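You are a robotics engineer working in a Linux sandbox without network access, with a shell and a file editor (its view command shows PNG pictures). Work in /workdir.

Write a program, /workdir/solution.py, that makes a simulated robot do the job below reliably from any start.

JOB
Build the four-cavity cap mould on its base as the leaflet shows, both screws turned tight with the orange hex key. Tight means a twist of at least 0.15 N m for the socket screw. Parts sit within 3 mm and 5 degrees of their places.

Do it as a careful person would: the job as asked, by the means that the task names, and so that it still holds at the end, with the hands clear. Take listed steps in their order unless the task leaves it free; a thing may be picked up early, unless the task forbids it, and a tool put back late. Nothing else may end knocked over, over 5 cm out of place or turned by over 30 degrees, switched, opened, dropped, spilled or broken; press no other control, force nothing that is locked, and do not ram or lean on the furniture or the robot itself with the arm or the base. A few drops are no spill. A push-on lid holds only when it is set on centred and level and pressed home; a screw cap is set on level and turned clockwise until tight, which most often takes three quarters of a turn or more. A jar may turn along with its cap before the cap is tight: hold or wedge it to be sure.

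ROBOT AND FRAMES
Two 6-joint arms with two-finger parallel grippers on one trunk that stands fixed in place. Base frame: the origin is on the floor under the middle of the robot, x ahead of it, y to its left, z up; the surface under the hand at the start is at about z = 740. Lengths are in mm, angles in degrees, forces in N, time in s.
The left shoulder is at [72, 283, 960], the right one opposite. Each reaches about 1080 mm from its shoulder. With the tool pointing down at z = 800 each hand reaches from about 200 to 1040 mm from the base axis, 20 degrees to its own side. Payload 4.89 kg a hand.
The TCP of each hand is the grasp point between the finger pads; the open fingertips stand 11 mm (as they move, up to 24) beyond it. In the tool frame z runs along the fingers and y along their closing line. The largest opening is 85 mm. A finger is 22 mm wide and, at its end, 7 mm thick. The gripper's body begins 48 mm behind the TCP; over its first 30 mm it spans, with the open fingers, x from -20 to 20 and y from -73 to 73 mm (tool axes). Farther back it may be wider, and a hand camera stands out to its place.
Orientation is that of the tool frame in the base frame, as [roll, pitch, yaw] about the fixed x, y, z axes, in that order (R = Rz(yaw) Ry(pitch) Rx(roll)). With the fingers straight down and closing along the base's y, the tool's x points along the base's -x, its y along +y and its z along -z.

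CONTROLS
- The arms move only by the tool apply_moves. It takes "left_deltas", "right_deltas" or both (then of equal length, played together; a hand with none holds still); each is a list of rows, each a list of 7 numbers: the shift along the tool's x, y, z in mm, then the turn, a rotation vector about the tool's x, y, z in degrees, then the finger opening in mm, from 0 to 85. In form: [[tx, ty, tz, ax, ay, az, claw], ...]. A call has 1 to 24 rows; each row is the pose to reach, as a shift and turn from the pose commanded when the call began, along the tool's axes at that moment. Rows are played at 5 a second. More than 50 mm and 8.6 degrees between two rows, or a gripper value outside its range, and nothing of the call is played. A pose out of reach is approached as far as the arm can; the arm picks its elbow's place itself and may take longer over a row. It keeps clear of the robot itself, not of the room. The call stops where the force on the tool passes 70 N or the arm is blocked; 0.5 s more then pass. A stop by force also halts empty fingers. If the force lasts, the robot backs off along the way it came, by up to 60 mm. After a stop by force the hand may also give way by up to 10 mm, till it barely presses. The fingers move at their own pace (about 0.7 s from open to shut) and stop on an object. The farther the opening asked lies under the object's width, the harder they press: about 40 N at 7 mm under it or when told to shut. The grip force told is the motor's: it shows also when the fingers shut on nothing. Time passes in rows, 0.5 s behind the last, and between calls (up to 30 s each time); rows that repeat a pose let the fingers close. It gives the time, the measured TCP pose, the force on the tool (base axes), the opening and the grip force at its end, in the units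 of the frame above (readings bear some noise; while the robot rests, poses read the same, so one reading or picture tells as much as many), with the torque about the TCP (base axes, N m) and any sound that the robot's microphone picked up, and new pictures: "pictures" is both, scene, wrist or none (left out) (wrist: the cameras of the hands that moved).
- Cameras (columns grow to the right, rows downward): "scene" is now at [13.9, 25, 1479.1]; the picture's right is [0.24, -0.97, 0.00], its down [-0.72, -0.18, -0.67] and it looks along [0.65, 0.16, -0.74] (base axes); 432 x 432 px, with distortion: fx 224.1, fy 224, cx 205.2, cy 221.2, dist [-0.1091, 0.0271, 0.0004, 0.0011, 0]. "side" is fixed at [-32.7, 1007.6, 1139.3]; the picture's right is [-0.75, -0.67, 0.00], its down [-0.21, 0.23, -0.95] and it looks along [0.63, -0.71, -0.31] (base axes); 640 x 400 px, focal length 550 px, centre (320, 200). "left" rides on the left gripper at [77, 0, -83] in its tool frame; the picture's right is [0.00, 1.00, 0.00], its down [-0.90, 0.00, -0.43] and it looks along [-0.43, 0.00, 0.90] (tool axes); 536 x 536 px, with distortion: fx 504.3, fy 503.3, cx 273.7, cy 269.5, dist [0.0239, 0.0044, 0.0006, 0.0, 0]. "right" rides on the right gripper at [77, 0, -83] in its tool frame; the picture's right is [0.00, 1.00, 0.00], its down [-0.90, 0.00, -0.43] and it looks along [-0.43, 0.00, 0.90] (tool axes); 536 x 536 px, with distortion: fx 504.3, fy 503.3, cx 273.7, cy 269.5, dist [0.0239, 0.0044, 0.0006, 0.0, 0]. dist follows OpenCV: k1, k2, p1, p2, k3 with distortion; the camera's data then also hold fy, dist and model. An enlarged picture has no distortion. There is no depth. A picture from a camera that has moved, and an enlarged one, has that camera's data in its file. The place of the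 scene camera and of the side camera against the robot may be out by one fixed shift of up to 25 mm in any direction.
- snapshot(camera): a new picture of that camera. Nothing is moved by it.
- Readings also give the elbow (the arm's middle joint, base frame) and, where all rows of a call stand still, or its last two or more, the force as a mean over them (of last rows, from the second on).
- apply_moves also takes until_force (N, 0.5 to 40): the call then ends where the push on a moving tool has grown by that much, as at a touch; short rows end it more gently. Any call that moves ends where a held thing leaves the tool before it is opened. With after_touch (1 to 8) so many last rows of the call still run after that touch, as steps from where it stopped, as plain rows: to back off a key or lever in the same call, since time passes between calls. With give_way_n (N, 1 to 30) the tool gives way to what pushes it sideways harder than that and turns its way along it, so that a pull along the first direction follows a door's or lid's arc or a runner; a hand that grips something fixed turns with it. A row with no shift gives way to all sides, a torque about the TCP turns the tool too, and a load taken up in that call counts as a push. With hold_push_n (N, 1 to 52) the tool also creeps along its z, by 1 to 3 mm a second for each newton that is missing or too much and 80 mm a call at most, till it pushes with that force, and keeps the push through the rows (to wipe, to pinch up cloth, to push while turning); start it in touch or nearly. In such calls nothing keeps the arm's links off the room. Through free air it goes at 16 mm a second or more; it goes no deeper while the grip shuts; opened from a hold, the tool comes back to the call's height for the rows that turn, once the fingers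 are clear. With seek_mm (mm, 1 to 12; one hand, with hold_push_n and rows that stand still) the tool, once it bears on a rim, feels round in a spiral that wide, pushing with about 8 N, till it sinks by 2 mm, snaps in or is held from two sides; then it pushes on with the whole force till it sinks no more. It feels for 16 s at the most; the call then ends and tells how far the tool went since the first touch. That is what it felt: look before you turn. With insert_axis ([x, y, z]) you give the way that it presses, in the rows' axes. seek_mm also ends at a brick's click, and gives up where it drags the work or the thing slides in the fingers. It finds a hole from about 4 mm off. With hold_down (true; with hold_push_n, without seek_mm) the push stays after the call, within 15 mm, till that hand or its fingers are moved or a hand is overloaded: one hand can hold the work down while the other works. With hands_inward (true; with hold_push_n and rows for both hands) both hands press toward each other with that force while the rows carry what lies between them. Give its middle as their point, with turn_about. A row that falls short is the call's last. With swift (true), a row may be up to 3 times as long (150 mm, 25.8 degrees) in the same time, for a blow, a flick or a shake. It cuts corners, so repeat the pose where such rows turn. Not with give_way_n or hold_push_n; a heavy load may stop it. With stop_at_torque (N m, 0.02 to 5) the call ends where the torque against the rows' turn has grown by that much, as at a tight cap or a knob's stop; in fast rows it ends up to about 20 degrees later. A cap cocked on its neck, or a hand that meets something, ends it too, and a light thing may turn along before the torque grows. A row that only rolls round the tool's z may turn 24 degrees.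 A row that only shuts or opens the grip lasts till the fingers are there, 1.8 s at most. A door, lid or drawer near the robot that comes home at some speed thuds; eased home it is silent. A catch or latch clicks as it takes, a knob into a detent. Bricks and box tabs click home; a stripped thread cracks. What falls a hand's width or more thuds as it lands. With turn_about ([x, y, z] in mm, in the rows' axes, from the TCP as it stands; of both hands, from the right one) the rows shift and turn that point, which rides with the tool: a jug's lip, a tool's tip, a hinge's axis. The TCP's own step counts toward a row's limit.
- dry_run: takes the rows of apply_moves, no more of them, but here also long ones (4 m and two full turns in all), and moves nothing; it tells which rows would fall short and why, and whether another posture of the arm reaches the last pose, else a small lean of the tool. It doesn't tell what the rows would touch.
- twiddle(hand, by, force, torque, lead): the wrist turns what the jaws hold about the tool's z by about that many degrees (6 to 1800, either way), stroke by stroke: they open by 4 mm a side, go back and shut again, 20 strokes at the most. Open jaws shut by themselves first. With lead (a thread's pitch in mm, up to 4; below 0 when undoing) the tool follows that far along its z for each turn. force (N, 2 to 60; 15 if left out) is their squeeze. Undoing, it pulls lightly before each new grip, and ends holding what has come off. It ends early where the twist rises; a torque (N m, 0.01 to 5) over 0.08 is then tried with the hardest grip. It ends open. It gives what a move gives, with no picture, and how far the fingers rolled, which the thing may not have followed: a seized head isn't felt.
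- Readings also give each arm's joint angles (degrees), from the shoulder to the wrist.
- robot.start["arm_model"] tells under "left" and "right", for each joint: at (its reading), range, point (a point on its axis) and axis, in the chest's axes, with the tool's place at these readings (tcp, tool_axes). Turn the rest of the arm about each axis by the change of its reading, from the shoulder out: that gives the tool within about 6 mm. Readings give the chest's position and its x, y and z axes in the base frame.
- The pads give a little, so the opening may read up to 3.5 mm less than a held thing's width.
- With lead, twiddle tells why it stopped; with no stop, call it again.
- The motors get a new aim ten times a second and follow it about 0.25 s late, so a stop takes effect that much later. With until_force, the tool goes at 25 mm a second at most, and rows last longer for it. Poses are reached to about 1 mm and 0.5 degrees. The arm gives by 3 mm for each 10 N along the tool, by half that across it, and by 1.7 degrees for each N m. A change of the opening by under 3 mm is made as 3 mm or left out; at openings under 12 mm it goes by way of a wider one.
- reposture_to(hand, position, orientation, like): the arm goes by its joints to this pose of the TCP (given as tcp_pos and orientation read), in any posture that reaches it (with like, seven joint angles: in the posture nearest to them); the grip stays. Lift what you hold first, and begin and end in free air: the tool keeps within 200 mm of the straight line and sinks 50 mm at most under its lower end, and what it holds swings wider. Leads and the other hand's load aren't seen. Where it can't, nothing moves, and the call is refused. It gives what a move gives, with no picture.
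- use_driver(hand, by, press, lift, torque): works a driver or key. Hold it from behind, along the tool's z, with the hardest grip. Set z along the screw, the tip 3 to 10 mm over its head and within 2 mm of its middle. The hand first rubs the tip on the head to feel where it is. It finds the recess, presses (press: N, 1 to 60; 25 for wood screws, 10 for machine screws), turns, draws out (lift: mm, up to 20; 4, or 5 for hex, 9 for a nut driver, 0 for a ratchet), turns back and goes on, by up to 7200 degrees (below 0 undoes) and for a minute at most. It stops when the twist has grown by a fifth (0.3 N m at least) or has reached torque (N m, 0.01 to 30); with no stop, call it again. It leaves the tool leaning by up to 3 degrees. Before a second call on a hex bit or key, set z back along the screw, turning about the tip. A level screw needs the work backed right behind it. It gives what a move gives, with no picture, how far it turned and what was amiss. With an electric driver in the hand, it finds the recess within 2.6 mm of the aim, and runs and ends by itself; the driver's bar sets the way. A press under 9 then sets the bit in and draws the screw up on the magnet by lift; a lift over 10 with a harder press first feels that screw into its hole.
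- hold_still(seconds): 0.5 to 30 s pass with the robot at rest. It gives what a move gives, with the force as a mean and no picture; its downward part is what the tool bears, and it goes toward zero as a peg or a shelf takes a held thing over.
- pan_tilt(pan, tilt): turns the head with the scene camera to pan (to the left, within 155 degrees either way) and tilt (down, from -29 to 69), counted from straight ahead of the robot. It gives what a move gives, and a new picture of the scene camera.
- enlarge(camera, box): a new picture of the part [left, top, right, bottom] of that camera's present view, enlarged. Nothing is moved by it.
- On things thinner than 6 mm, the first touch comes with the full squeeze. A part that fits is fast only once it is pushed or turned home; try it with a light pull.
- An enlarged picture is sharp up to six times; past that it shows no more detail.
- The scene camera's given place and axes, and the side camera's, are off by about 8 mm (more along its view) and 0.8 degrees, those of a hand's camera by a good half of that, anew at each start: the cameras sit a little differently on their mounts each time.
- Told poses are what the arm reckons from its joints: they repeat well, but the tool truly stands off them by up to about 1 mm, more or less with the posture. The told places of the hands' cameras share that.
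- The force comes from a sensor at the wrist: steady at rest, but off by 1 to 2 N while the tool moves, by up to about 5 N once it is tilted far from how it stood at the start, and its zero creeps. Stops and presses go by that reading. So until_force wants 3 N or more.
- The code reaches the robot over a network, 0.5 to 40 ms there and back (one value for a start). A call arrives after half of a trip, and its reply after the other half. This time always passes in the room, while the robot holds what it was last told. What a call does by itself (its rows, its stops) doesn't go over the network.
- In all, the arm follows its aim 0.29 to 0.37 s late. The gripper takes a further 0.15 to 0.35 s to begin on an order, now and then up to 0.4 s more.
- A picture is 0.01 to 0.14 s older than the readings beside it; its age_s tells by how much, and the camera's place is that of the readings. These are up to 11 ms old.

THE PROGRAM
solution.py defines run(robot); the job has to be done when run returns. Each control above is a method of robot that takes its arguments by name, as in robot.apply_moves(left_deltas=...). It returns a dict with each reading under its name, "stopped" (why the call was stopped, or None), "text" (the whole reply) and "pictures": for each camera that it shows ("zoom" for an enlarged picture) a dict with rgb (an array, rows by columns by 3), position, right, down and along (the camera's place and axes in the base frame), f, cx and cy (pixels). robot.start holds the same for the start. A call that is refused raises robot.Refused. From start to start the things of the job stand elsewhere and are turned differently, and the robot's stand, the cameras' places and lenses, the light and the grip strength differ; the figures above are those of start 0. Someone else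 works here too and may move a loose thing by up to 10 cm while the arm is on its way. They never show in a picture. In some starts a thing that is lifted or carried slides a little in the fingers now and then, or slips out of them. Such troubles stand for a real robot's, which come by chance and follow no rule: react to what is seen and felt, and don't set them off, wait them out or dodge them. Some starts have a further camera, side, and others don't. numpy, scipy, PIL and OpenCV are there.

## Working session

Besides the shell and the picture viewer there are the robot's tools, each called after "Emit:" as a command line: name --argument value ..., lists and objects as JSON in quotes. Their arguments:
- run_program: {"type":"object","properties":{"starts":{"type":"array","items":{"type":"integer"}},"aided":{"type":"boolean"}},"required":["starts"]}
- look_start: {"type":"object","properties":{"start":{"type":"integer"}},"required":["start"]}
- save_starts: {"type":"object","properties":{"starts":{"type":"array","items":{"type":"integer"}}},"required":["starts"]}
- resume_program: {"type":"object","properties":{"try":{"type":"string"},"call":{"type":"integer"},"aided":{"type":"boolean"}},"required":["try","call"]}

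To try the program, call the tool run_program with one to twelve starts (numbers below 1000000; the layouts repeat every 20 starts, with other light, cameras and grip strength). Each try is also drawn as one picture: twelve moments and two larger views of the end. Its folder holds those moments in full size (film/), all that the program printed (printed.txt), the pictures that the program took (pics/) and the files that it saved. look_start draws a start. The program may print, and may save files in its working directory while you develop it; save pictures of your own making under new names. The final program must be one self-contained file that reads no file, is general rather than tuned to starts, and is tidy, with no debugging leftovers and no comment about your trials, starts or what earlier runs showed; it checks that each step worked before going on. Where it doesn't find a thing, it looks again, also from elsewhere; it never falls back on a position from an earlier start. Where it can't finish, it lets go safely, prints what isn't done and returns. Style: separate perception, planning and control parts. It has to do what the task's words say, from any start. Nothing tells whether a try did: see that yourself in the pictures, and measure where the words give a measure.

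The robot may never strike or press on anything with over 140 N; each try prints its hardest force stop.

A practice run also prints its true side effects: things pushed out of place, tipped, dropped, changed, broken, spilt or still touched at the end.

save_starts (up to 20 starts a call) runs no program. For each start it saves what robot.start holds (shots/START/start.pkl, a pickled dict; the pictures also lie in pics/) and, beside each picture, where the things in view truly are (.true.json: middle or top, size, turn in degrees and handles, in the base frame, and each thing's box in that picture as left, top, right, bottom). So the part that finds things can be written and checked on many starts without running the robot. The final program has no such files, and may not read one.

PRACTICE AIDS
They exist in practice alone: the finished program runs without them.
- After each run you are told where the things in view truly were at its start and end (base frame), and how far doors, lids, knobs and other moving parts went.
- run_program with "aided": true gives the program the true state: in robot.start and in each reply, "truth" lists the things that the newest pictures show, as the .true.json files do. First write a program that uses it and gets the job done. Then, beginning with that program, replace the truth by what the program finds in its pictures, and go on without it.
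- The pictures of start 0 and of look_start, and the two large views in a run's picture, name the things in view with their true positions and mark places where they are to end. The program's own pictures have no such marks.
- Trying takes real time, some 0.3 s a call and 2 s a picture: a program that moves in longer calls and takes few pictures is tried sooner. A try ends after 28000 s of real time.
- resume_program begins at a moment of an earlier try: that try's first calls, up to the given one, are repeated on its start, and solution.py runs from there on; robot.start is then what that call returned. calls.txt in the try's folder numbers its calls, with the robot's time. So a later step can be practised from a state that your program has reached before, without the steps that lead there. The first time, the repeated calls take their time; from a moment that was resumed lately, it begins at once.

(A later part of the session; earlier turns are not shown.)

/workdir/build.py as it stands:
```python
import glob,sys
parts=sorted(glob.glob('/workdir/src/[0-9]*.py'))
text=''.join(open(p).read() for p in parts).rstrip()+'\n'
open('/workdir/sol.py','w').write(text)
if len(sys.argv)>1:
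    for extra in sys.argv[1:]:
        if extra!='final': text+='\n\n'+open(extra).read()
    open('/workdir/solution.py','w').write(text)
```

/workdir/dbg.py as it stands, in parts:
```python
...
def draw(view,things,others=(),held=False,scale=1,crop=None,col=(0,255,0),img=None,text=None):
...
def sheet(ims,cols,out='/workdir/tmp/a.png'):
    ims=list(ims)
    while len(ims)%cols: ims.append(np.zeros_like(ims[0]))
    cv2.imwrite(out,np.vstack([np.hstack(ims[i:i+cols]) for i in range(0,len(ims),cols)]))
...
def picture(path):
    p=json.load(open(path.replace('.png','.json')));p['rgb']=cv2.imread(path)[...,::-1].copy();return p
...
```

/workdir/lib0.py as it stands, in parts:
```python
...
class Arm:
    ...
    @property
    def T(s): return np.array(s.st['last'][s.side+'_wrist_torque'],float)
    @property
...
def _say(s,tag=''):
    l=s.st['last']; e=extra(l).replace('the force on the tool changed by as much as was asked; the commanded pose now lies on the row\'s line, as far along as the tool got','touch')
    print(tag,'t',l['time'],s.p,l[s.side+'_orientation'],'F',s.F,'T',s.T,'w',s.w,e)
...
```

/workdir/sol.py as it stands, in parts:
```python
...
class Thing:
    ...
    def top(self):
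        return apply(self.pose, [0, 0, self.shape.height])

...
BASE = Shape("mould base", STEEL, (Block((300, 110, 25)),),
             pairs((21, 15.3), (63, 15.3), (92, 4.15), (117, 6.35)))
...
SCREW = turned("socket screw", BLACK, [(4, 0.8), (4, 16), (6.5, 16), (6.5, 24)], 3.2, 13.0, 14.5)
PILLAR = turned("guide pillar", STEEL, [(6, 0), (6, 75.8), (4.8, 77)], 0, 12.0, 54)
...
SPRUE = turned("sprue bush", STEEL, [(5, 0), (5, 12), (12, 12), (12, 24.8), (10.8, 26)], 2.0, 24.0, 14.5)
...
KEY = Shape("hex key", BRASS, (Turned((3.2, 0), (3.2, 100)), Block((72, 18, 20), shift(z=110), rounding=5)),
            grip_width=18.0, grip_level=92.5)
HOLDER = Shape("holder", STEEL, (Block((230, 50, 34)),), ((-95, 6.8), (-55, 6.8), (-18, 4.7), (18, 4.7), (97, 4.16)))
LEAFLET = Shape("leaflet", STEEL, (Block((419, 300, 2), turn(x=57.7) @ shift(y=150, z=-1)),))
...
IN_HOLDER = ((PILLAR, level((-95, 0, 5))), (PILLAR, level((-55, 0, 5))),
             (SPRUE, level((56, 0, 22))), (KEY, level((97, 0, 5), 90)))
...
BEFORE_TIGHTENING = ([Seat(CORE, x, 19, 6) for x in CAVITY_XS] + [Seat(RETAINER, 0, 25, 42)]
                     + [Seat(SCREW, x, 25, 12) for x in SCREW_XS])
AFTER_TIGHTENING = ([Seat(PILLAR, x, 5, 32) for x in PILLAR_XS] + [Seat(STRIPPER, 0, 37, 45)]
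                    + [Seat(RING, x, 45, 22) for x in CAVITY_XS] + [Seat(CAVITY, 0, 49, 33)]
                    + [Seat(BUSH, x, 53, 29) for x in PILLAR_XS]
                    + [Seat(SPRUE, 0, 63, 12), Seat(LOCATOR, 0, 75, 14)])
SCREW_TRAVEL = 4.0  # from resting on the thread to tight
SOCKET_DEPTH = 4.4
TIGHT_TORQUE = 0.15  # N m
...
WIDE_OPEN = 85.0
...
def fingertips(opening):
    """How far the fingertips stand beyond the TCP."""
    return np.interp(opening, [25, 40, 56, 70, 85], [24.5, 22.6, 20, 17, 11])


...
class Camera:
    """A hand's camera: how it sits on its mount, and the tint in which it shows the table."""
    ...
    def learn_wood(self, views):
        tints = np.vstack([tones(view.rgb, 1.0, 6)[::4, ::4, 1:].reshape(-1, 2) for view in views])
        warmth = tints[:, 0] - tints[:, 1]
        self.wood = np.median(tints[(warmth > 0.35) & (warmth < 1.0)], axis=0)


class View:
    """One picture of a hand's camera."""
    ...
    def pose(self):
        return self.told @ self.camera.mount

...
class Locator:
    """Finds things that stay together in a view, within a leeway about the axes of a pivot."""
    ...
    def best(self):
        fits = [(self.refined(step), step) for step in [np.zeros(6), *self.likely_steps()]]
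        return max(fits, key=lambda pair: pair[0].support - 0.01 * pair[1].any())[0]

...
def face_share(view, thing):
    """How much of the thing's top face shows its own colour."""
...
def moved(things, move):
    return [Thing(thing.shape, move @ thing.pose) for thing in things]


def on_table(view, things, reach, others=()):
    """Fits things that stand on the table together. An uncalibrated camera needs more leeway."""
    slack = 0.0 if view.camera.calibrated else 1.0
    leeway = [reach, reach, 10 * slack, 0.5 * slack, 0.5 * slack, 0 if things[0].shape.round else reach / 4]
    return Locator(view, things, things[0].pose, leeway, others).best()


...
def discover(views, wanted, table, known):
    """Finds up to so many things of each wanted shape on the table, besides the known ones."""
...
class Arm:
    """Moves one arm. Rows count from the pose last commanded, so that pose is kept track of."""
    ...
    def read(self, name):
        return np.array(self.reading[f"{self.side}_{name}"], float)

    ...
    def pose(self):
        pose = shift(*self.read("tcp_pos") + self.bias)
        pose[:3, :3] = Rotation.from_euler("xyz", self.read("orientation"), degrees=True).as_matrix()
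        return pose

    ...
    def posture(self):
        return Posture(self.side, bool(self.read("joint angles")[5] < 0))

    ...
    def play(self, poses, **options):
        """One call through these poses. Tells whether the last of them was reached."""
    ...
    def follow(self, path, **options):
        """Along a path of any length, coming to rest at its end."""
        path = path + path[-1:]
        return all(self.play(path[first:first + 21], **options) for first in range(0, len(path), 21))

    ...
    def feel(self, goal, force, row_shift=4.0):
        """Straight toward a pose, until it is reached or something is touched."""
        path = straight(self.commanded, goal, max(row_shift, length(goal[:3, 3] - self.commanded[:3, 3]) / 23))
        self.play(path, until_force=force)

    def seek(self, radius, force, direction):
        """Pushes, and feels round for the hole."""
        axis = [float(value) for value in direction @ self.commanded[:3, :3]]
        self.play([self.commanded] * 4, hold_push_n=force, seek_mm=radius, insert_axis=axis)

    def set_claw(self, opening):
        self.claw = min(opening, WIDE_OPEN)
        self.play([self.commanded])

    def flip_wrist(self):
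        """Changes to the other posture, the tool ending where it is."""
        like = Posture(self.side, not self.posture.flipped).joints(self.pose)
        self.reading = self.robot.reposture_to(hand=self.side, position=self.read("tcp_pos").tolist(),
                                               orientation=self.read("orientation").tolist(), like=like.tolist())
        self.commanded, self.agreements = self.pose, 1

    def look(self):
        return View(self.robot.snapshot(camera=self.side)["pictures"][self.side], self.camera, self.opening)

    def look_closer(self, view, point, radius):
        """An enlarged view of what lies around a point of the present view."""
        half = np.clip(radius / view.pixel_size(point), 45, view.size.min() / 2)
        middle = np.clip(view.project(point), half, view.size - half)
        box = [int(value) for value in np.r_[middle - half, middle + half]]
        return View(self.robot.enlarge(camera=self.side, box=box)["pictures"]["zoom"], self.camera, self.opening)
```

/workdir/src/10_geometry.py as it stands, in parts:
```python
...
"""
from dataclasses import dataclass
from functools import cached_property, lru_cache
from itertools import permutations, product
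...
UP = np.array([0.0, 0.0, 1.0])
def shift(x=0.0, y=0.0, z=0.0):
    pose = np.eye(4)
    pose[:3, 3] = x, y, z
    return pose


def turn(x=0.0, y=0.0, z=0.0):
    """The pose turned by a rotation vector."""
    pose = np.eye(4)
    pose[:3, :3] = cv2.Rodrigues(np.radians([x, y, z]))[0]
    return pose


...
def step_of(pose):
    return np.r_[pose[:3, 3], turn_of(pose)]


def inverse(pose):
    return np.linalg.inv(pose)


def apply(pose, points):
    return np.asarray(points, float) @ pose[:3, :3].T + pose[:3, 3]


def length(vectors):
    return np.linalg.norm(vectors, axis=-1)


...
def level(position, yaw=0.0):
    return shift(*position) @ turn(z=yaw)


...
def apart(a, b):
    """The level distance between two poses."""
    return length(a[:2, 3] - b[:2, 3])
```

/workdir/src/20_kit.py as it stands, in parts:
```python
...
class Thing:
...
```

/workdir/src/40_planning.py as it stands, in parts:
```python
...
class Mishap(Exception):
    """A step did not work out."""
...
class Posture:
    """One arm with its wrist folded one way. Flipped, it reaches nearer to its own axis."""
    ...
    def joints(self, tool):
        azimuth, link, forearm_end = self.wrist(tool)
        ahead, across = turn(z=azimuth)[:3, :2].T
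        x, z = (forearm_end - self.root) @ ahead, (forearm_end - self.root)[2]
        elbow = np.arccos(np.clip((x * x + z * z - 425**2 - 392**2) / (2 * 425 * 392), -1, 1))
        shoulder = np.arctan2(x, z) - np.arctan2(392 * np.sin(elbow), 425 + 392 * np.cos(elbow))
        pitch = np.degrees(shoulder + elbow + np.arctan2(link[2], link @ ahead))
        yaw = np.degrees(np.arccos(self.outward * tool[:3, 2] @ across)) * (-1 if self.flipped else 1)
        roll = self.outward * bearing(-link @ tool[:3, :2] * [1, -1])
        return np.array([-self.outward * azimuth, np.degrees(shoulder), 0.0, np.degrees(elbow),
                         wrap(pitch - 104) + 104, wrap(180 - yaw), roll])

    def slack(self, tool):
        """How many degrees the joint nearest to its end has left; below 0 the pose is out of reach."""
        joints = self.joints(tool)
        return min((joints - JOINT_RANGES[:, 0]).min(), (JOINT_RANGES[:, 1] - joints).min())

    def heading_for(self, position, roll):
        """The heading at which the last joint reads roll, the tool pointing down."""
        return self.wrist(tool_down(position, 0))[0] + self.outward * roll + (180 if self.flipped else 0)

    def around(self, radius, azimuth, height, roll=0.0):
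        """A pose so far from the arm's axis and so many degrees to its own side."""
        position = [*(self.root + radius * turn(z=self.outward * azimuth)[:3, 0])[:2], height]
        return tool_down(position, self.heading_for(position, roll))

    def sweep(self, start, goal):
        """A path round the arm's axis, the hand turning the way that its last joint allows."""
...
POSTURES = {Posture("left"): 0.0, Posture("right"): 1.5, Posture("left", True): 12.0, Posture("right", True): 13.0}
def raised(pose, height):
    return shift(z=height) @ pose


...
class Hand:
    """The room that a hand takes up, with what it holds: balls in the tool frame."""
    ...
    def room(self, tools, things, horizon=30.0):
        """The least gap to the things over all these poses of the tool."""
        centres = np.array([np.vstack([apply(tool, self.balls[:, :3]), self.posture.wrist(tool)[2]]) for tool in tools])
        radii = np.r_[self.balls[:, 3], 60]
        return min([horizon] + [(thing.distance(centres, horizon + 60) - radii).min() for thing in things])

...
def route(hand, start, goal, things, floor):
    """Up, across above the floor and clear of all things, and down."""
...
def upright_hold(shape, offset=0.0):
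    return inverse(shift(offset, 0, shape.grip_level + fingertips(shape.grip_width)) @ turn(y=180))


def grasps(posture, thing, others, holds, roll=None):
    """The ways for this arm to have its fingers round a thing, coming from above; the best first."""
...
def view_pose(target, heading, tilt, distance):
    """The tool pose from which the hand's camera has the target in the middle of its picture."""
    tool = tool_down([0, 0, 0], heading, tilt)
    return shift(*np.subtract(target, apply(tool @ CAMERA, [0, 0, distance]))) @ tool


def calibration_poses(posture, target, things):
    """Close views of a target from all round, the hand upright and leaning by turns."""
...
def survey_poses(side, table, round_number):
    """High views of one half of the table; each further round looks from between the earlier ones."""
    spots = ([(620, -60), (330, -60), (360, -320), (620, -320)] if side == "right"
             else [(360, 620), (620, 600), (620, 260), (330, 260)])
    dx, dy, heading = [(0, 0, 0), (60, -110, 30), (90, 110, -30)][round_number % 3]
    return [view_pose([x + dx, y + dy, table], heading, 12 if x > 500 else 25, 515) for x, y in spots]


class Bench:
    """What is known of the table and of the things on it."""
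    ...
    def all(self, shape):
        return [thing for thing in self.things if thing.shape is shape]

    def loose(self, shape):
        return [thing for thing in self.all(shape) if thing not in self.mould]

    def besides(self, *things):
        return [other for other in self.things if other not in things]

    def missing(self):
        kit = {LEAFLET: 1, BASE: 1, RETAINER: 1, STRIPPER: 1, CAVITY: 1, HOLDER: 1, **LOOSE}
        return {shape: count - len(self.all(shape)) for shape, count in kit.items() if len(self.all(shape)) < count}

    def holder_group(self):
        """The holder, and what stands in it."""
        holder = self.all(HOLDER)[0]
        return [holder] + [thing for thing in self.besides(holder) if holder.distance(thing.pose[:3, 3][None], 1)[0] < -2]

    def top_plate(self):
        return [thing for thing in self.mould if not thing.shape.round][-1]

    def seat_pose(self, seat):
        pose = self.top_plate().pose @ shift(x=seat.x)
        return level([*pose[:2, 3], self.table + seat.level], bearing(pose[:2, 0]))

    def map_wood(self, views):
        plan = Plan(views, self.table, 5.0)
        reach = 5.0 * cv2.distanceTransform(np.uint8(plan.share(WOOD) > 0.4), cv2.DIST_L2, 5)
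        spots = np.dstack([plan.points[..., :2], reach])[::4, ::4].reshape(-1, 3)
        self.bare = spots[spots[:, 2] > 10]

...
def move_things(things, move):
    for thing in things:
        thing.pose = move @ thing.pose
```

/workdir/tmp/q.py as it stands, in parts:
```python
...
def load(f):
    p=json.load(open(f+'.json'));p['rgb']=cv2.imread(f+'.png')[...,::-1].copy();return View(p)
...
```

```bash
cd /workdir && sed -i 's/bearing(-link @ tool\[:3, :2\] \* \[1, -1\])/bearing(-link @ tool[:3, :2])/' src/40_planning.py && cat > src/60_skills.py <<'E'
# ======================================================================================
# Skills: looking and handling, each step checked
# ======================================================================================

SEEN = 0.45  # the least edge support of a thing that counts as found
HOME = 1.5  # how near to its level a part must come to count as seated


class Worker:
    """Both arms, one working at a time, and what they know of the bench."""

    def __init__(self, robot):
        self.robot, self.bench = robot, Bench()
        self.arms = {side: Arm(robot, side) for side in ("left", "right")}
        self.arm = self.arms["left"]
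        self.held = None  # a thing, its pose in the tool frame
        self.surveyed = []

    # ---- getting about ----

    def hand(self):
        return Hand(self.arm.posture, self.arm.opening if self.held else self.arm.claw, self.held)

    def travel(self, goal):
        floor = self.bench.table + (65 if self.bench.all(LEAFLET) else 275)
        path = route(self.hand(), self.arm.commanded, goal, self.bench.things, floor)
        self.checked(self.arm.follow(path))

    def glide(self, goal):
        self.checked(self.arm.glide(goal))

    def checked(self, arrived=True):
        if self.held and self.arm.opening < 4:
            name, self.held = self.held.shape.name, None
            raise Mishap(f"the {name} slipped out of the fingers")
        if not arrived:
            raise Mishap(f"the {self.arm.side} arm fell short ({self.arm.reading['stopped'] or 'out of reach'})")

    def park(self):
        self.travel(self.arm.posture.around(430, 50, self.bench.table + 330))

    def use(self, posture):
        if posture.side != self.arm.side:
            self.park()
            self.arm = self.arms[posture.side]
        for radius, roll in product((330, 400), (90, -90)):
            if self.arm.posture != posture:
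                self.travel(self.arm.posture.around(radius, 10, self.bench.table + 200, roll))
                with suppress(self.robot.Refused):
                    self.arm.flip_wrist()
        if self.arm.posture != posture:
            raise Mishap("the wrist could not be flipped")

    # ---- finding things ----

    def survey(self, round_number):
        """Looks over the whole table with both hands."""
        views = []
        for side in sorted(self.arms, key=lambda side: side == self.arm.side):
            self.use(Posture(side))
            self.arm.claw = WIDE_OPEN
            for tool in survey_poses(side, self.bench.table, round_number):
                with suppress(Mishap):
                    self.travel(tool)
                    views.append(self.arm.look())
            if self.arm.camera.wood is None:
                self.arm.camera.learn_wood([view for view in views if view.camera is self.arm.camera])
        return views

    def take_stock(self):
        bench = self.bench
        for round_number in range(3):
            self.surveyed += self.survey(round_number)
            bench.things += discover(self.surveyed, bench.missing(), bench.table, bench.things)
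            if not bench.missing():
                break
        bench.map_wood(self.surveyed)
        bench.mould = bench.all(BASE)
        if not bench.mould:
            raise Mishap("the mould base was not found")

    def calibrate(self):
        """Measures how the working hand's camera sits, by views of a large thing from all round."""
        bench, camera = self.bench, self.arm.camera
        views = [view for view in self.surveyed if view.camera is camera]
        choices = [calibration_poses(self.arm.posture, thing.top, bench.things)
                   for thing in bench.all(BASE) + bench.all(HOLDER)]
        for tool in max(choices, key=len):
            self.travel(tool)
            views.append(self.arm.look())
        landmarks = [thing for thing in bench.things if thing.shape not in (LEAFLET, KEY, PILLAR)]
        moves = calibrate(camera, views, landmarks)
        for thing, move in zip(landmarks, moves):
            riders = bench.holder_group() if thing.shape is HOLDER else []
            move_things([thing] + [rider for rider in riders if rider not in landmarks], move)
        bench.table = bench.mould[0].pose[2, 3]

    def refit(self, view, things, reach):
        """Updates things that stand on the table together. Tells whether they were seen."""
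        others = self.bench.besides(*things) + (moved([self.held], view.tool) if self.held else [])
        fit = on_table(view, things, reach, others)
        self.note("refit", things[0].shape.name, fit)
        if fit.support < SEEN or (things[0].shape.round and face_share(view, moved(things, fit.move)[0]) < 0.3):
            return False
        move_things(things, fit.move)
        return True

    def trim(self, view, thing, height, leeway):
        """Updates a thing that has a little play in its seat, about a point on its axis."""
        others = self.bench.besides(thing) + (moved([self.held], view.tool) if self.held else [])
        fit = Locator(view, [thing], thing.pose @ shift(z=height), leeway, others).best()
        self.note("trim", thing.shape.name, fit)
        if fit.support >= SEEN:
            move_things([thing], fit.move)
        return fit.support >= SEEN

    def search(self, shape, near, known):
        """Looks for a thing that is not where it was: from above the spot, then everywhere."""
        table = self.bench.table
        if self.arm.posture.flipped:
            self.use(Posture(self.arm.side))
        self.arm.claw = WIDE_OPEN
        with suppress(Mishap):
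            self.travel(view_pose([*near[:2], table], self.arm.posture.heading_for(near, 0), 20, 420))
            if found := discover([self.arm.look()], {shape: 1}, table, known):
                return found[0]
        for round_number in range(3):
            if found := discover(self.survey(round_number), {shape: 1}, table, known):
                return found[0]
        raise Mishap(f"the {shape.name} was not found")

    def confirm(self, thing):
        """Updates a thing from the present view, or else searches for it. Tells whether it was here."""
        view = self.arm.look()
        racked = self.bench.holder_group() if self.bench.all(HOLDER) else []
        group = racked if thing in racked else [thing]
        if not self.refit(view, group, 10.0):
            found = self.search(group[0].shape, group[0].middle, self.bench.besides(*group))
            move_things(group, found.pose @ inverse(group[0].pose))
            return False
        if thing in racked[1:]:
            leeway = {PILLAR: [1, 1, 0, 4, 4, 0], KEY: [1, 1, 0, 4, 4, 8], SPRUE: [2, 2, 0, 0, 0, 0]}[thing.shape]
            if not self.trim(view, thing, 15.0, leeway):
                raise Mishap(f"the {thing.shape.name} was not seen in the holder")
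        return True

    def check_hold(self, view):
        """Measures how the held thing sits in the fingers; it may have slid or swung."""
        held = self.held
        if held.shape.round:
            view = self.arm.look_closer(view, apply(view.tool, held.middle), length(held.shape.bounds[1] * [1, 0, 0.5]) + 14)
        pivot = view.tool @ shift(z=(fingertips(held.shape.grip_width) + held.top[2]) / 2)
        near, far = [Locator(view, moved([held], view.tool), pivot, leeway, held=True).best()
                     for leeway in ([1.5, 1, 1, 1, 2, 0 if held.shape.round else 1], [10, 1, 10, 1, 32, 0 if held.shape.round else 1])]
        fit = far if far.support > near.support + 0.06 else near
        self.note("hold", held.shape.name, near, far, pivot=pivot)
        if fit.support < 0.3:
            raise Mishap(f"the {held.shape.name} was not made out in the fingers")
        held.pose = inverse(view.tool) @ fit.move @ view.tool @ held.pose

    # ---- picking up and setting down ----

    def best_grasp(self, thing, postures):
        holds = [upright_hold(thing.shape, offset) for offset in (0, 4, -4)]
        options = [grasp for posture in postures
                   for grasp in grasps(posture, thing, self.bench.besides(thing), holds)[:1]]
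        return min(options, default=None, key=lambda grasp: grasp.cost + (grasp.posture != self.arm.posture))

    def pick(self, thing, postures):
        shape = thing.shape
        clear = shape.height - shape.grip_level + 6
        for _ in range(4):
            grasp, expected = self.best_grasp(thing, postures), thing.pose
            if not grasp:
                raise Mishap(f"no hand can get at the {shape.name}")
            self.use(grasp.posture)
            self.arm.claw = grasp.opening
            self.travel(raised(grasp.tool(thing.pose), clear + (40 if shape.round else 60)))
            if self.confirm(thing) and apart(thing.pose, expected) < 6:
                break
        else:
            raise Mishap(f"the {shape.name} does not stay in its place")
        tool = grasp.tool(thing.pose)
        self.arm.feel(tool @ shift(z=-clear), 6)
        self.arm.feel(tool, 6)
        if self.arm.pose[2, 3] > tool[2, 3] + 2.5:
            raise Mishap(f"the fingers met something beside the {shape.name}")
        self.arm.set_claw(0)
        if abs(self.arm.opening - shape.grip_width + 0.7) > 2.5:
            self.arm.set_claw(grasp.opening)
            raise Mishap(f"the fingers did not close on the {shape.name}")
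        hold = inverse(self.arm.pose) @ thing.pose @ turn(z=grasp.spin)
        self.bench.things.remove(thing)
        self.held = Thing(shape, shift(*(hold - grasp.hold)[:3, 3] * [1, 0, 1]) @ grasp.hold)
        self.glide(self.arm.commanded @ shift(z=-45))

    def placings(self, posture, shape, hold, pose):
        options = grasps(posture, Thing(shape, pose), self.bench.things, [hold], posture.joints(self.arm.pose)[6])
        return sorted(options, key=lambda grasp: grasp.cost + 3 * (grasp.spin % 180 != 0))

    def best_placing(self, pose):
        options = self.placings(self.arm.posture, self.held.shape, self.held.pose, pose)
        if not options:
            raise Mishap(f"the hand cannot bring the {self.held.shape.name} to its place")
        return options[0]

    def let_go(self, pose, opening):
        """Opens the fingers and rises clear. Gives the thing, now on the bench."""
        thing, self.held = Thing(self.held.shape, pose), None
        self.bench.things.append(thing)
        self.arm.set_claw(opening)
        self.glide(raised(self.arm.commanded, thing.shape.height - thing.shape.grip_level + 55))
        return thing

    def height_over(self, pose):
        return (self.arm.pose @ self.held.pose)[2, 3] - pose[2, 3]

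    def push_in(self, pose, placing, lead):
        """Lowers the held thing into its hole, or over its pin, until it is home."""
        tool = placing.tool(pose)
        self.glide(raised(tool, lead + 5))
        self.arm.feel(raised(tool, -3), 6, 2.0)
        self.note("touch", self.height_over(pose))
        for radius in (3, 4, 5):
            self.checked()
            if self.height_over(pose) > HOME:
                self.arm.seek(radius, 15, -UP)
                self.note("seek", self.height_over(pose), (self.arm.pose - tool)[:2, 3])
        self.checked()
        if abs(gap := self.height_over(pose)) > HOME:
            self.glide(raised(self.arm.commanded, lead + 10 - gap))
            raise Mishap(f"the {self.held.shape.name} stopped {gap:.1f} mm from its level")

    # ---- fitting parts ----

    def fetch(self, seat):
        """Picks up a loose part for the seat, with an arm that can take it there."""
        bench, shape = self.bench, seat.shape
        if not bench.loose(shape):
            bench.things.append(self.search(shape, self.arm.pose[:3, 3], bench.things))
        thing = min(bench.loose(shape), key=lambda thing: apart(thing.pose, self.arm.pose))
        able = [posture for posture in POSTURES if self.placings(posture, shape, upright_hold(shape), bench.seat_pose(seat))]
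        self.pick(thing, able)

    def check_mould(self, view):
        bench = self.bench
        if not self.refit(view, bench.mould, 4.0):
            raise Mishap("the mould is not where it was")
        if bench.top_plate().shape is not BASE:
            self.trim(view, bench.top_plate(), 0.0, [1.5, 1.5, 0, 0, 0, 0.6])

    def insert(self, seat):
        bench, shape = self.bench, seat.shape
        placing = self.best_placing(bench.seat_pose(seat))
        above = raised(placing.tool(bench.seat_pose(seat)), seat.lead + 35)
        asides = [above @ shift(x=-20)] if shape.round else [above @ shift(y=side * 65) for side in (-1, 1)]
        lookout = max(asides, key=lambda tool: min(self.hand().room([tool], bench.things), 5 * self.arm.posture.slack(tool)))
        while self.hand().room([lookout], bench.things) < 12:
            lookout = raised(lookout, 10)
        self.travel(lookout)
        view = self.arm.look()
        self.check_hold(view)
        self.check_mould(view)
        pose, placing.hold = bench.seat_pose(seat), self.held.pose
        self.glide(raised(placing.tool(pose), self.height_over(pose)))
        self.push_in(pose, placing, seat.lead)
        resting = self.arm.pose @ self.held.pose
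        thing = self.let_go(shift(*(resting - pose)[:2, 3]) @ pose, placing.opening)
        bench.mould.append(thing)
        self.trim(self.arm.look(), thing, 0.0, [2, 2, 0, 0, 0, 0 if shape.round else 1])

    def install(self, seat):
        if not self.held:
            self.fetch(seat)
        self.insert(seat)

    # ---- the key ----

    def key_tool(self, tip, roll):
        """The tool pose that holds the key upright with its tip here."""
        heading = self.arm.posture.heading_for(tip, roll)
        return level(tip, heading) @ inverse(self.held.pose)

    def turn_key(self, tip, angle, **options):
        """Turns the hand clockwise about the upright through the tip. Tells whether it got round."""
        for _ in range(2):
            start = shift(*-tip) @ self.arm.commanded
            if not self.arm.play([level(tip, -share * angle / 2) @ start for share in np.arange(1, 19) / 18], **options):
                return False
        return True

    def tighten(self, screw):
        bench = self.bench
        if not self.held:
            self.pick(bench.all(KEY)[0], [posture for posture in POSTURES if not posture.flipped])
        arm = self.arm
        roll = 150 * arm.posture.outward
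        self.travel(self.key_tool(screw.top + 45 * UP, roll))
        view = arm.look()
        self.check_hold(view)
        self.check_mould(view)
        head = screw.top
        for _ in range(9):
            self.glide(self.key_tool(head + 5 * UP, roll))
            idle = arm.read("wrist_torque")[2]
            arm.feel(self.key_tool(head - 11 * UP, roll), 4, 2.0)
            self.note("key touch", self.height_over(level(head)))
            self.turn_key(head, 300, hold_push_n=8, stop_at_torque=0.3)
            self.checked()
            depth, twist = -self.height_over(level(head)), arm.read("wrist_torque")[2] - idle
            self.note("stroke", depth, twist, arm.reading["stopped"])
            if twist > 0.1:
                self.glide(level(head, 2) @ shift(*-head) @ arm.pose)
            self.glide(raised(arm.pose, depth + 6))
            if twist > 1.5 * TIGHT_TORQUE and depth > SCREW_TRAVEL + SOCKET_DEPTH - HOME:
                screw.pose = raised(screw.pose, -SCREW_TRAVEL)
                return
            if depth < 2:
                raise Mishap("the key did not enter the screw")
            self.checked(arm.follow(arm.posture.sweep(arm.commanded, self.key_tool(head + 7 * UP, roll))))
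        raise Mishap("the screw does not come tight")

    def put_key_back(self):
        bench = self.bench
        slot = dict(IN_HOLDER)[KEY]
        holder = bench.all(HOLDER)[0]
        placing = self.best_placing(holder.pose @ slot)
        self.travel(raised(placing.tool(holder.pose @ slot), 75) @ shift(x=-15))
        view = self.arm.look()
        self.check_hold(view)
        if not self.refit(view, bench.holder_group(), 6.0):
            raise Mishap("the holder is not where it was")
        pose, placing.hold = holder.pose @ slot, self.held.pose
        self.glide(raised(placing.tool(pose), 55))
        self.push_in(pose, placing, 29)
        self.let_go(pose, placing.opening)

    def note(self, *values, **named):
        pass


E
cat > src/70_job.py <<'E'
# ======================================================================================
# The job
# ======================================================================================


def persist(worker, step, attempts=4):
    for attempt in range(1, attempts + 1):
        try:
            return step()
        except Mishap as mishap:
            if attempt == attempts:
                raise
            print(f"{mishap}; trying again")


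def prepare(worker):
    worker.take_stock()
    for side in ("right", "left"):
        worker.use(Posture(side))
        worker.calibrate()


def steps_of(worker):
    def fitting(seats):
        return [(f"fit the {seat.shape.name}", partial(worker.install, seat)) for seat in seats]

    return ([("find the parts", partial(prepare, worker))] + fitting(BEFORE_TIGHTENING)
            + [("tighten a screw", lambda n=n: worker.tighten(worker.bench.all(SCREW)[n])) for n in range(2)]
            + [("put the key back", worker.put_key_back)] + fitting(AFTER_TIGHTENING))


def run(robot):
    worker = Worker(robot)
    steps = steps_of(worker)
    for done, (_, step) in enumerate(steps):
        try:
            persist(worker, step)
        except (Mishap, robot.Refused) as mishap:
            print(f"Stopped: {mishap}. Not done: " + ", ".join(name for name, _ in steps[done:]))
            return
    worker.park()
    print("The mould is built.")
E
sed -i 's/^from functools import cached_property, lru_cache/from functools import cached_property, lru_cache, partial/; s/^from dataclasses import dataclass/from contextlib import suppress\nfrom dataclasses import dataclass/' src/10_geometry.py
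cat > dev.py <<'E'
# ---------------- development tail ----------------
import pickle, time, os, json
np.set_printoptions(precision=2, suppress=True, linewidth=200)
CFG = json.load(open('/workdir/cfg.json'))
SHAPES = {s.name: s for s in list(globals().values()) if isinstance(s, Shape)}


class Counted:
    def __init__(self, robot):
        self._r, self.n = robot, 0
    def __getattr__(self, name):
        a = getattr(self._r, name)
        if name in ('start', 'Refused'):
            return a
        def call(**k):
            self.n += 1
            r = a(**k)
            if r.get('stopped') and 'force on the tool changed' not in r['stopped'] and 'sank' not in r['stopped'] or 'out of reach' in r['text'] or 'sound' in r['text']:
                print('   !', self.n, ' | '.join(l for l in r['text'].split('\n') if not l.startswith(('left_', 'right_', 'chest', 'head', 'time')))[:260])
            return r
        return call


def _note(self, *values, pivot=None):
    out = []
    for v in values:
        if isinstance(v, Fit):
            p = self.arm.pose if pivot is None else pivot
            out.append('%.2f/%d %s' % (v.support, v.count, step_of(inverse(p) @ v.move @ p).round(2) + 0))
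        else:
            out.append('%.2f' % v if isinstance(v, float) else str(v)[:60])
    print('  ', self.robot.n, *out)
    if values[0] in ('hold', 'refit', 'trim'):
        LOG.append((self.robot.n, values[:2], _state(self)))
Worker.note = _note
LOG = []


def _state(w):
    b = w.bench
    return dict(table=b.table, things=[(t.shape.name, t.pose) for t in b.things], mould=[b.things.index(t) for t in b.mould], bare=b.bare,
                side=w.arm.side, held=w.held and (w.held.shape.name, w.held.pose), n=w.robot.n, opening=w.arm.opening,
                arms={s: dict(cam=dict(a.camera.__dict__), claw=a.claw, bias=a.bias, commanded=a.commanded, agreements=a.agreements) for s, a in w.arms.items()})


def _restore(w, st):
    b = w.bench
    b.table, b.bare = st['table'], st['bare']
    b.things = [Thing(SHAPES[n], p) for n, p in st['things']]
    b.mould = [b.things[i] for i in st['mould']]
    w.arm, w.held, w.robot.n = w.arms[st['side']], st['held'] and Thing(SHAPES[st['held'][0]], st['held'][1]), st['n']
    for s, d in st['arms'].items():
        d = dict(d)
        w.arms[s].camera.__dict__.update(d.pop('cam'))
        w.arms[s].__dict__.update(d)


_steps_of, _run = steps_of, run


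def steps_of(worker):
    steps = list(enumerate(_steps_of(worker)))
    if CFG.get('resume'):
        _restore(worker, pickle.load(open(f"/workdir/runs/{CFG['resume']}/states.pkl", 'rb'))[CFG['step']])
        steps = steps[CFG['step']:]
    steps = [s for s in steps if s[0] < CFG.get('until', 99)]
    states = {}
    def wrapped(i, name, step):
        def go():
            states.setdefault(i, _state(worker))
            pickle.dump(states, open('states.pkl', 'wb'))
            print(f"#{i} {name} call {worker.robot.n} t {worker.arm.reading['time']} {worker.arm.side}")
            try:
                step()
            finally:
                states[i + 1] = _state(worker)
                pickle.dump(states, open('states.pkl', 'wb'))
                pickle.dump(LOG, open('log.pkl', 'wb'))
            if i == 0:
                print('table', worker.bench.table, [step_of(a.camera.mount) for a in worker.arms.values()], [a.bias for a in worker.arms.values()], worker.bench.missing())
        return go
    return [(name, wrapped(i, name, step)) for i, (name, step) in steps]


def run(robot):
    import io, contextlib, traceback
    t = time.time()
    with open('log.txt', 'w', buffering=1) as f, contextlib.redirect_stdout(f):
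        try:
            _run(Counted(robot))
        except Exception:
            print('CRASH', traceback.format_exc()[-1200:])
    lines = open('log.txt').read().split('\n')
    print('\n'.join(l[:200] for l in lines if l and not l.startswith(('  ', '#', 'table')))[-900:], '| seeks', sum(' seek ' in l for l in lines), '| real %.0f s' % (time.time() - t))
E
echo '{"until": 6}' > cfg.json; python3 build.py dev.py; python3 -c "import solution"
```

```text
(no output)
```

Emit:
run_program --starts '[1,20]'

```text
start 1: the program ran to its end; ended at 298 s after 123 calls; force stops 0; side effects: none; picture: runs/018_start1/film.png
truly, at the start (base frame, mm): mould base middle [453.0, 212.0, 752.0], turned -90.0 degrees; core retainer plate middle [269.0, 523.0, 746.0], turned 97.0 degrees; stripper plate middle [394.0, 550.0, 746.0], turned -88.0 degrees; cavity plate middle [629.0, 508.0, 753.0], turned -165.0 degrees; core middle [293.0, 287.0, 764.0], turned 48.0 degrees; stripper ring middle [566.0, 224.0, 746.0], turned -103.0 degrees; core middle [306.0, -164.0, 764.0], turned -10.0 degrees; stripper ring middle [267.0, 177.0, 746.0], turned 39.0 degrees; core middle [374.0, 29.0, 764.0], turned 84.0 degrees; stripper ring middle [337.0, 98.0, 746.0], turned -6.0 degrees; core middle [588.0, -155.0, 764.0], turned 157.0 degrees; stripper ring middle [428.0, -66.0, 746.0], turned -27.0 degrees; guide pillar middle [516.0, -31.0, 783.0], turned -93.0 degrees; guide bush middle [272.0, -116.0, 756.0], turned 71.0 degrees; guide pillar middle [514.0, -71.0, 783.0], turned -93.0 degrees; guide bush middle [227.0, -194.0, 756.0], turned 86.0 degrees
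truly, at the end (base frame, mm): mould base middle [453.0, 212.0, 752.0], turned -90.0 degrees; core retainer plate middle [454.0, 212.0, 771.0], turned 90.0 degrees; stripper plate middle [394.0, 550.0, 746.0], turned -88.0 degrees; cavity plate middle [629.0, 508.0, 753.0], turned -165.0 degrees; core middle [453.0, 149.0, 783.0], turned -41.0 degrees; stripper ring middle [566.0, 224.0, 746.0], turned -103.0 degrees; core middle [454.0, 275.0, 783.0], turned -41.0 degrees; stripper ring middle [267.0, 177.0, 746.0], turned 39.0 degrees; core middle [454.0, 191.0, 783.0], turned 99.0 degrees; stripper ring middle [337.0, 98.0, 746.0], turned -6.0 degrees; core middle [454.0, 233.0, 783.0], turned -114.0 degrees; stripper ring middle [428.0, -66.0, 746.0], turned -27.0 degrees; guide pillar middle [516.0, -31.0, 783.0], turned -93.0 degrees; guide bush middle [272.0, -116.0, 756.0], turned 71.0 degrees; guide pillar middle [514.0, -71.0, 783.0], turned -93.0 degrees; guide bush middle [227.0, -194.0, 756.0], turned 86.0 degrees
CRASH Traceback (most recent call last):
<run_path>.Mishap: the left arm fell short (out of reach) | seeks 1 | real 366 s

start 20: the program ran to its end; ended at 304 s after 128 calls; force stops 0; side effects: none; picture: runs/018_start20/film.png
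truly, at the start (base frame, mm): mould base middle [563.0, 207.0, 752.0], turned -105.0 degrees; core retainer plate middle [362.0, 450.0, 746.0], turned -89.0 degrees; stripper plate middle [524.0, 554.0, 746.0], turned -99.0 degrees; cavity plate middle [722.0, 572.0, 753.0], turned 76.0 degrees; core middle [688.0, 46.0, 764.0], turned 9.0 degrees; stripper ring middle [373.0, -118.0, 746.0], turned 98.0 degrees; core middle [347.0, 146.0, 764.0], turned -172.0 degrees; stripper ring middle [706.0, -229.0, 746.0], turned -107.0 degrees; core middle [431.0, -9.0, 764.0], turned 103.0 degrees; stripper ring middle [504.0, -53.0, 746.0], turned -118.0 degrees; core middle [419.0, -257.0, 764.0], turned 45.0 degrees; stripper ring middle [504.0, -205.0, 746.0], turned -47.0 degrees; guide pillar middle [615.0, -20.0, 783.0], turned -90.0 degrees; guide bush middle [410.0, 243.0, 756.0], turned 140.0 degrees; guide pillar middle [615.0, -60.0, 783.0], turned -90.0 degrees; guide bush middle [695.0, -29.0, 756.0], turned 23.0 degrees
truly, at the end (base frame, mm): mould base middle [563.0, 207.0, 752.0], turned -105.0 degrees; core retainer plate middle [564.0, 207.0, 771.0], turned -105.0 degrees; stripper plate middle [524.0, 554.0, 746.0], turned -99.0 degrees; cavity plate middle [722.0, 572.0, 753.0], turned 76.0 degrees; core middle [558.0, 187.0, 783.0], turned 99.0 degrees; stripper ring middle [373.0, -118.0, 746.0], turned 98.0 degrees; core middle [547.0, 146.0, 783.0], turned 112.0 degrees; stripper ring middle [706.0, -229.0, 746.0], turned -107.0 degrees; core middle [569.0, 227.0, 783.0], turned -152.0 degrees; stripper ring middle [504.0, -53.0, 746.0], turned -118.0 degrees; core middle [579.0, 268.0, 783.0], turned 166.0 degrees; stripper ring middle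 [504.0, -205.0, 746.0], turned -47.0 degrees; guide pillar middle [615.0, -20.0, 783.0], turned -90.0 degrees; guide bush middle [410.0, 243.0, 756.0], turned 140.0 degrees; guide pillar middle [615.0, -60.0, 783.0], turned -90.0 degrees; guide bush middle [695.0, -29.0, 756.0], turned 23.0 degrees
the fingers met something beside the core retainer plate; trying again
The mould is built. | seeks 1 | real 377 s
```

```bash
cd /workdir
cat runs/018_start1/log.txt | cut -c1-250; cat runs/018_start20/log.txt | cut -c1-250
```

```text
#0 find the parts call 0 t 0.0 left
table 740.8389416882956 [array([ 3.77,  3.36, -9.4 ,  0.33,  0.39, -0.52]), array([ 0.7 ,  3.06,  7.08, -0.22, -0.01, -0.61])] [array([-0.3 , -0.55, -0.09]), array([ 0.95, -0.02, -1.23])] {}
#1 fit the core call 42 t 131.3 left
   45 refit core 0.77/184 [ 0.02 -0.11  0.    0.    0.    0.  ]
   52 hold core 0.66/184 [ 0.12  0.1  -0.13  0.13 -0.36  0.  ] 0.66/184 [ 0.23  0.11 -0.27  0.14 -0.41  0.  ]
   52 refit mould base 0.85/157 [-0.12  0.17  0.    0.    0.   -0.02]
   55 touch 5.33
   56 seek 0.95 [-0.51 -2.39]
   59 trim core 0.60/157 [1.77 0.16 0.05 0.   0.   0.  ]
#2 fit the core call 59 t 181.6 left
   61 refit core 0.76/183 [0.53 0.2  0.   0.   0.   0.  ]
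   68 hold core 0.65/184 [-0.36  0.1  -0.45 -0.06  0.1   0.  ] 0.65/184 [-0.21  0.1  -0.64 -0.05  0.09  0.  ]
   68 refit mould base 0.77/221 [ 0.24 -0.05  0.    0.    0.    0.  ]
   71 touch 0.45
   74 trim core 0.58/157 [0.13 0.01 0.   0.   0.   0.  ]
#3 fit the core call 74 t 203.5 left
   76 refit core 0.81/184 [ 0.51 -0.7   0.    0.    0.    0.  ]
   83 hold core 0.63/184 [ 0.53  0.07 -0.5  -0.12 -0.43  0.  ] 0.65/184 [ 0.93  0.09 -1.06 -0.11 -0.59  0.  ]
   83 refit mould base 0.75/286 [0.34 0.27 0.   0.   0.   0.  ]
   86 touch 0.51
   89 trim core 0.50/156 [-0.21  0.17  0.    0.    0.    0.  ]
#4 fit the core call 89 t 227.1 left
   91 refit core 0.78/183 [-0.1  -1.14  0.    0.    0.    0.  ]
   98 hold core 0.59/184 [-0.34  0.13 -0.45  0.12  0.12  0.  ] 0.59/184 [-0.04  0.14 -0.93  0.14 -0.03  0.  ]
   98 refit mould base 0.68/368 [ 0.23  0.32  0.    0.    0.   -0.03]
   101 touch 0.75
   104 trim core 0.52/157 [0.09 0.09 0.   0.   0.   0.  ]
#5 fit the core retainer plate call 104 t 252.8 left
   110 refit core retainer plate 0.88/335 [ 0.71 -0.6   0.    0.    0.    0.01]
   116 hold core retainer plate 0.89/203 [-0.43  0.09  0.7   0.1  -0.52 -0.06] 0.89/203 [-0.46  0.09  0.76  0.11 -0.54 -0.07]
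   116 refit mould base 0.61/538 [ 0.15 -0.2   0.    0.    0.    0.25]
   119 touch -0.80
   122 trim core retainer plate 0.82/186 [-0.19 -0.1   0.    0.    0.   -0.19]
   ! 123 left hand out of reach, approached as far as the arm can: row 3 (row 3: joint 4 at its end (1 is at the shoulder); short by 9.0 mm and 0.0 degrees) | left joints allow a turn about the tool's z of: [270.0, -70.0]
CRASH Traceback (most recent call last):
  File "solution.py", line 1556, in run
    _run(Counted(robot))
    ~~~~^^^^^^^^^^^^^^^^
  File "solution.py", line 1463, in run
    worker.park()
    ~~~~~~~~~~~^^
  File "solution.py", line 1121, in park
    self.travel(self.arm.posture.around(430, 50, self.bench.table + 330))
    ~~~~~~~~~~~^^^^^^^^^^^^^^^^^^^^^^^^^^^^^^^^^^^^^^^^^^^^^^^^^^^^^^^^^^
  File "solution.py", line 1108, in travel
    self.checked(self.arm.follow(path))
    ~~~~~~~~~~~~^^^^^^^^^^^^^^^^^^^^^^^
  File "solution.py", line 1118, in checked
    raise Mishap(f"the {self.arm.side} arm fell short ({self.arm.reading['stopped'] or 'out of reach'})")
<run_path>.Mishap: the left arm fell short (out of reach)

#0 find the parts call 0 t 0.0 left
table 739.9404365815366 [array([-2.72,  0.8 , 15.39, -0.16,  0.1 ,  0.24]), array([-0.26, -0.52, 14.19,  0.36, -0.33,  0.38])] [array([ 0.16,  0.65, -0.13]), array([-0.7 ,  0.26, -0.89])] {}
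#1 fit the core call 43 t 132.8 left
   45 refit core 0.75/182 [0.46 0.31 0.   0.   0.   0.  ]
   52 hold core 0.63/176 [ 0.   -0.1  -0.23  0.02 -0.3   0.  ] 0.64/176 [ 0.21 -0.1  -0.44 -0.01 -0.48  0.  ]
   52 refit mould base 0.77/148 [-0.12 -0.23  0.    0.    0.    0.  ]
   55 touch 0.33
   58 trim core 0.56/156 [ 0.12 -0.16  0.    0.    0.    0.  ]
#2 fit the core call 58 t 173.3 left
   60 refit core 0.78/181 [0.28 0.15 0.   0.   0.   0.  ]
   67 hold core 0.63/178 [ 0.02 -0.13 -0.44 -0.12  0.05  0.  ] 0.63/178 [ 0.31 -0.14 -0.74 -0.14 -0.12  0.  ]
   67 refit mould base 0.78/228 [-0.41 -0.18  0.    0.    0.   -0.03]
   70 touch 0.14
   73 trim core 0.50/156 [ 0.42 -0.06  0.    0.    0.    0.  ]
#3 fit the core call 73 t 196.8 left
   75 refit core 0.75/183 [-0.81  0.64  0.    0.    0.    0.  ]
   82 hold core 0.63/176 [ 0.2  -0.14 -0.27 -0.14 -0.46  0.  ] 0.63/176 [ 0.45 -0.14 -0.51 -0.17 -0.61  0.  ]
   82 refit mould base 0.74/225 [ 0.13 -0.22  0.    0.    0.    0.19]
   85 touch 0.88
   88 trim core 0.49/157 [-0.14  0.11  0.    0.    0.    0.  ]
#4 fit the core call 88 t 220.8 left
   90 refit core 0.73/183 [-0.62  0.4   0.    0.    0.    0.  ]
   97 hold core 0.66/177 [ 0.18 -0.09 -0.23  0.08 -0.16  0.  ] 0.66/177 [ 0.36 -0.09 -0.4   0.09 -0.25  0.  ]
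   97 refit mould base 0.74/222 [ 0.51  0.03  0.    0.    0.   -0.18]
   100 touch 6.53
   101 seek -0.47 [0.02 0.84]
   104 trim core 0.54/157 [0.34 0.   0.   0.   0.   0.  ]
#5 fit the core retainer plate call 104 t 254.1 left
   106 refit core retainer plate 0.91/326 [-0.14  0.32  0.    0.    0.    0.  ]
the fingers met something beside the core retainer plate; trying again
#5 fit the core retainer plate call 108 t 262.4 left
   110 refit core retainer plate 0.12/315 [-4.82 -9.59  0.04  0.    0.   -0.43]
   114 refit core retainer plate 0.92/324 [-0.53 -0.37  0.    0.    0.   -0.09]
   120 hold core retainer plate 0.84/165 [-0.31 -0.03  0.93  0.13 -0.57 -0.01] 0.85/165 [-0.34 -0.05  1.01  0.12 -0.59  0.  ]
   120 refit mould base 0.57/294 [-0.94  0.46  0.    0.    0.   -0.14]
   123 touch -0.43
   126 trim core retainer plate 0.83/148 [-0.03 -0.18  0.    0.    0.    0.09]
The mould is built.
```

```bash
cd /workdir && wc -l src/*.py && ls runs/018_start20/pics | grep png | tr '\n' ' ' && cat >> dbg.py <<'E'
SHAPES={s.name:s for s in list(globals().values()) if isinstance(s,Shape)}
def logs(run): return pickle.load(open(f'/workdir/runs/{run}/log.pkl','rb'))
def moment(run,n,which=-1,zoom=False,log=None):
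    """view, things, mould, held (base frame) for the note at call n"""
    st=[s for k,_,s in (log or logs(run)) if k==n][which]
    cam=Camera();cam.__dict__.update(st['arms'][st['side']]['cam'])
    name='zoom' if zoom else st['side']
    f=[p for k in range(n,n-4,-1) for p in glob.glob(f'/workdir/runs/{run}/pics/{k:03d}_{name}.png')][0]
    v=View(picture(f),cam,st['opening']);things=[Thing(SHAPES[a],p) for a,p in st['things']]
    return v,things,[things[i] for i in st['mould']],([Thing(SHAPES[st['held'][0]],v.tool@st['held'][1])] if st['held'] else [])
def show(run,ns,cols=3,scale=1.2,zoom=False):
    ims=[]
    for n in ns:
        v,things,mould,held=moment(run,n,zoom=zoom)
        im=draw(v,things,held,scale=scale,text=f'{run} {n}')
        if held: draw(v,held,held=True,scale=scale,img=im,col=(255,0,255))
        ims.append(im)
    if cols: sheet(ims,cols)
    return ims
E
python3 -c "
from dbg import *
sheet(show('018_start1',[52,59,116],0)+show('018_start20',[97,104,120],0),3)"
```

```text
  101 src/10_geometry.py
  197 src/20_kit.py
   22 src/25_hand.py
  432 src/30_perception.py
  244 src/40_planning.py
   85 src/50_control.py
  341 src/60_skills.py
   42 src/70_job.py
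 1464 total
000_left.png 000_right.png 000_scene.png 000_side.png 004_right.png 006_right.png 008_right.png 011_right.png 015_left.png 017_left.png 019_left.png 022_left.png 028_right.png 030_right.png 033_right.png 035_right.png 038_right.png 045_left.png 047_left.png 050_left.png 052_left.png 055_left.png 058_left.png 065_left.png 066_zoom.png 072_left.png 075_left.png 082_left.png 083_zoom.png 089_left.png 092_left.png 099_left.png 100_zoom.png 106_left.png 109_left.png 116_left.png 117_zoom.png 125_left.png 127_left.png 131_left.png 134_left.png 136_left.png 143_left.png 149_left.png Traceback (most recent call last):
  File "<string>", line 3, in <module>
    sheet(show('018_start1',[52,59,116],0)+show('018_start20',[97,104,120],0),3)
          ~~~~^^^^^^^^^^^^^^^^^^^^^^^^^^^^
  File "/workdir/dbg.py", line 43, in show
    v,things,mould,held=moment(run,n,zoom=zoom)
                        ~~~~~~^^^^^^^^^^^^^^^^^
  File "/workdir/dbg.py", line 37, in moment
    f=[p for k in range(n,n-4,-1) for p in glob.glob(f'/workdir/runs/{run}/pics/{k:03d}_{name}.png')][0]
      ~~~~~~~~~~~~~~~~~~~~~~~~~~~~~~~~~~~~~~~~~~~~~~~~~~~~~~~~~~~~~~~~~~~~~~~~~~~~~~~~~~~~~~~~~~~~~~~^^^
IndexError: list index out of range
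```

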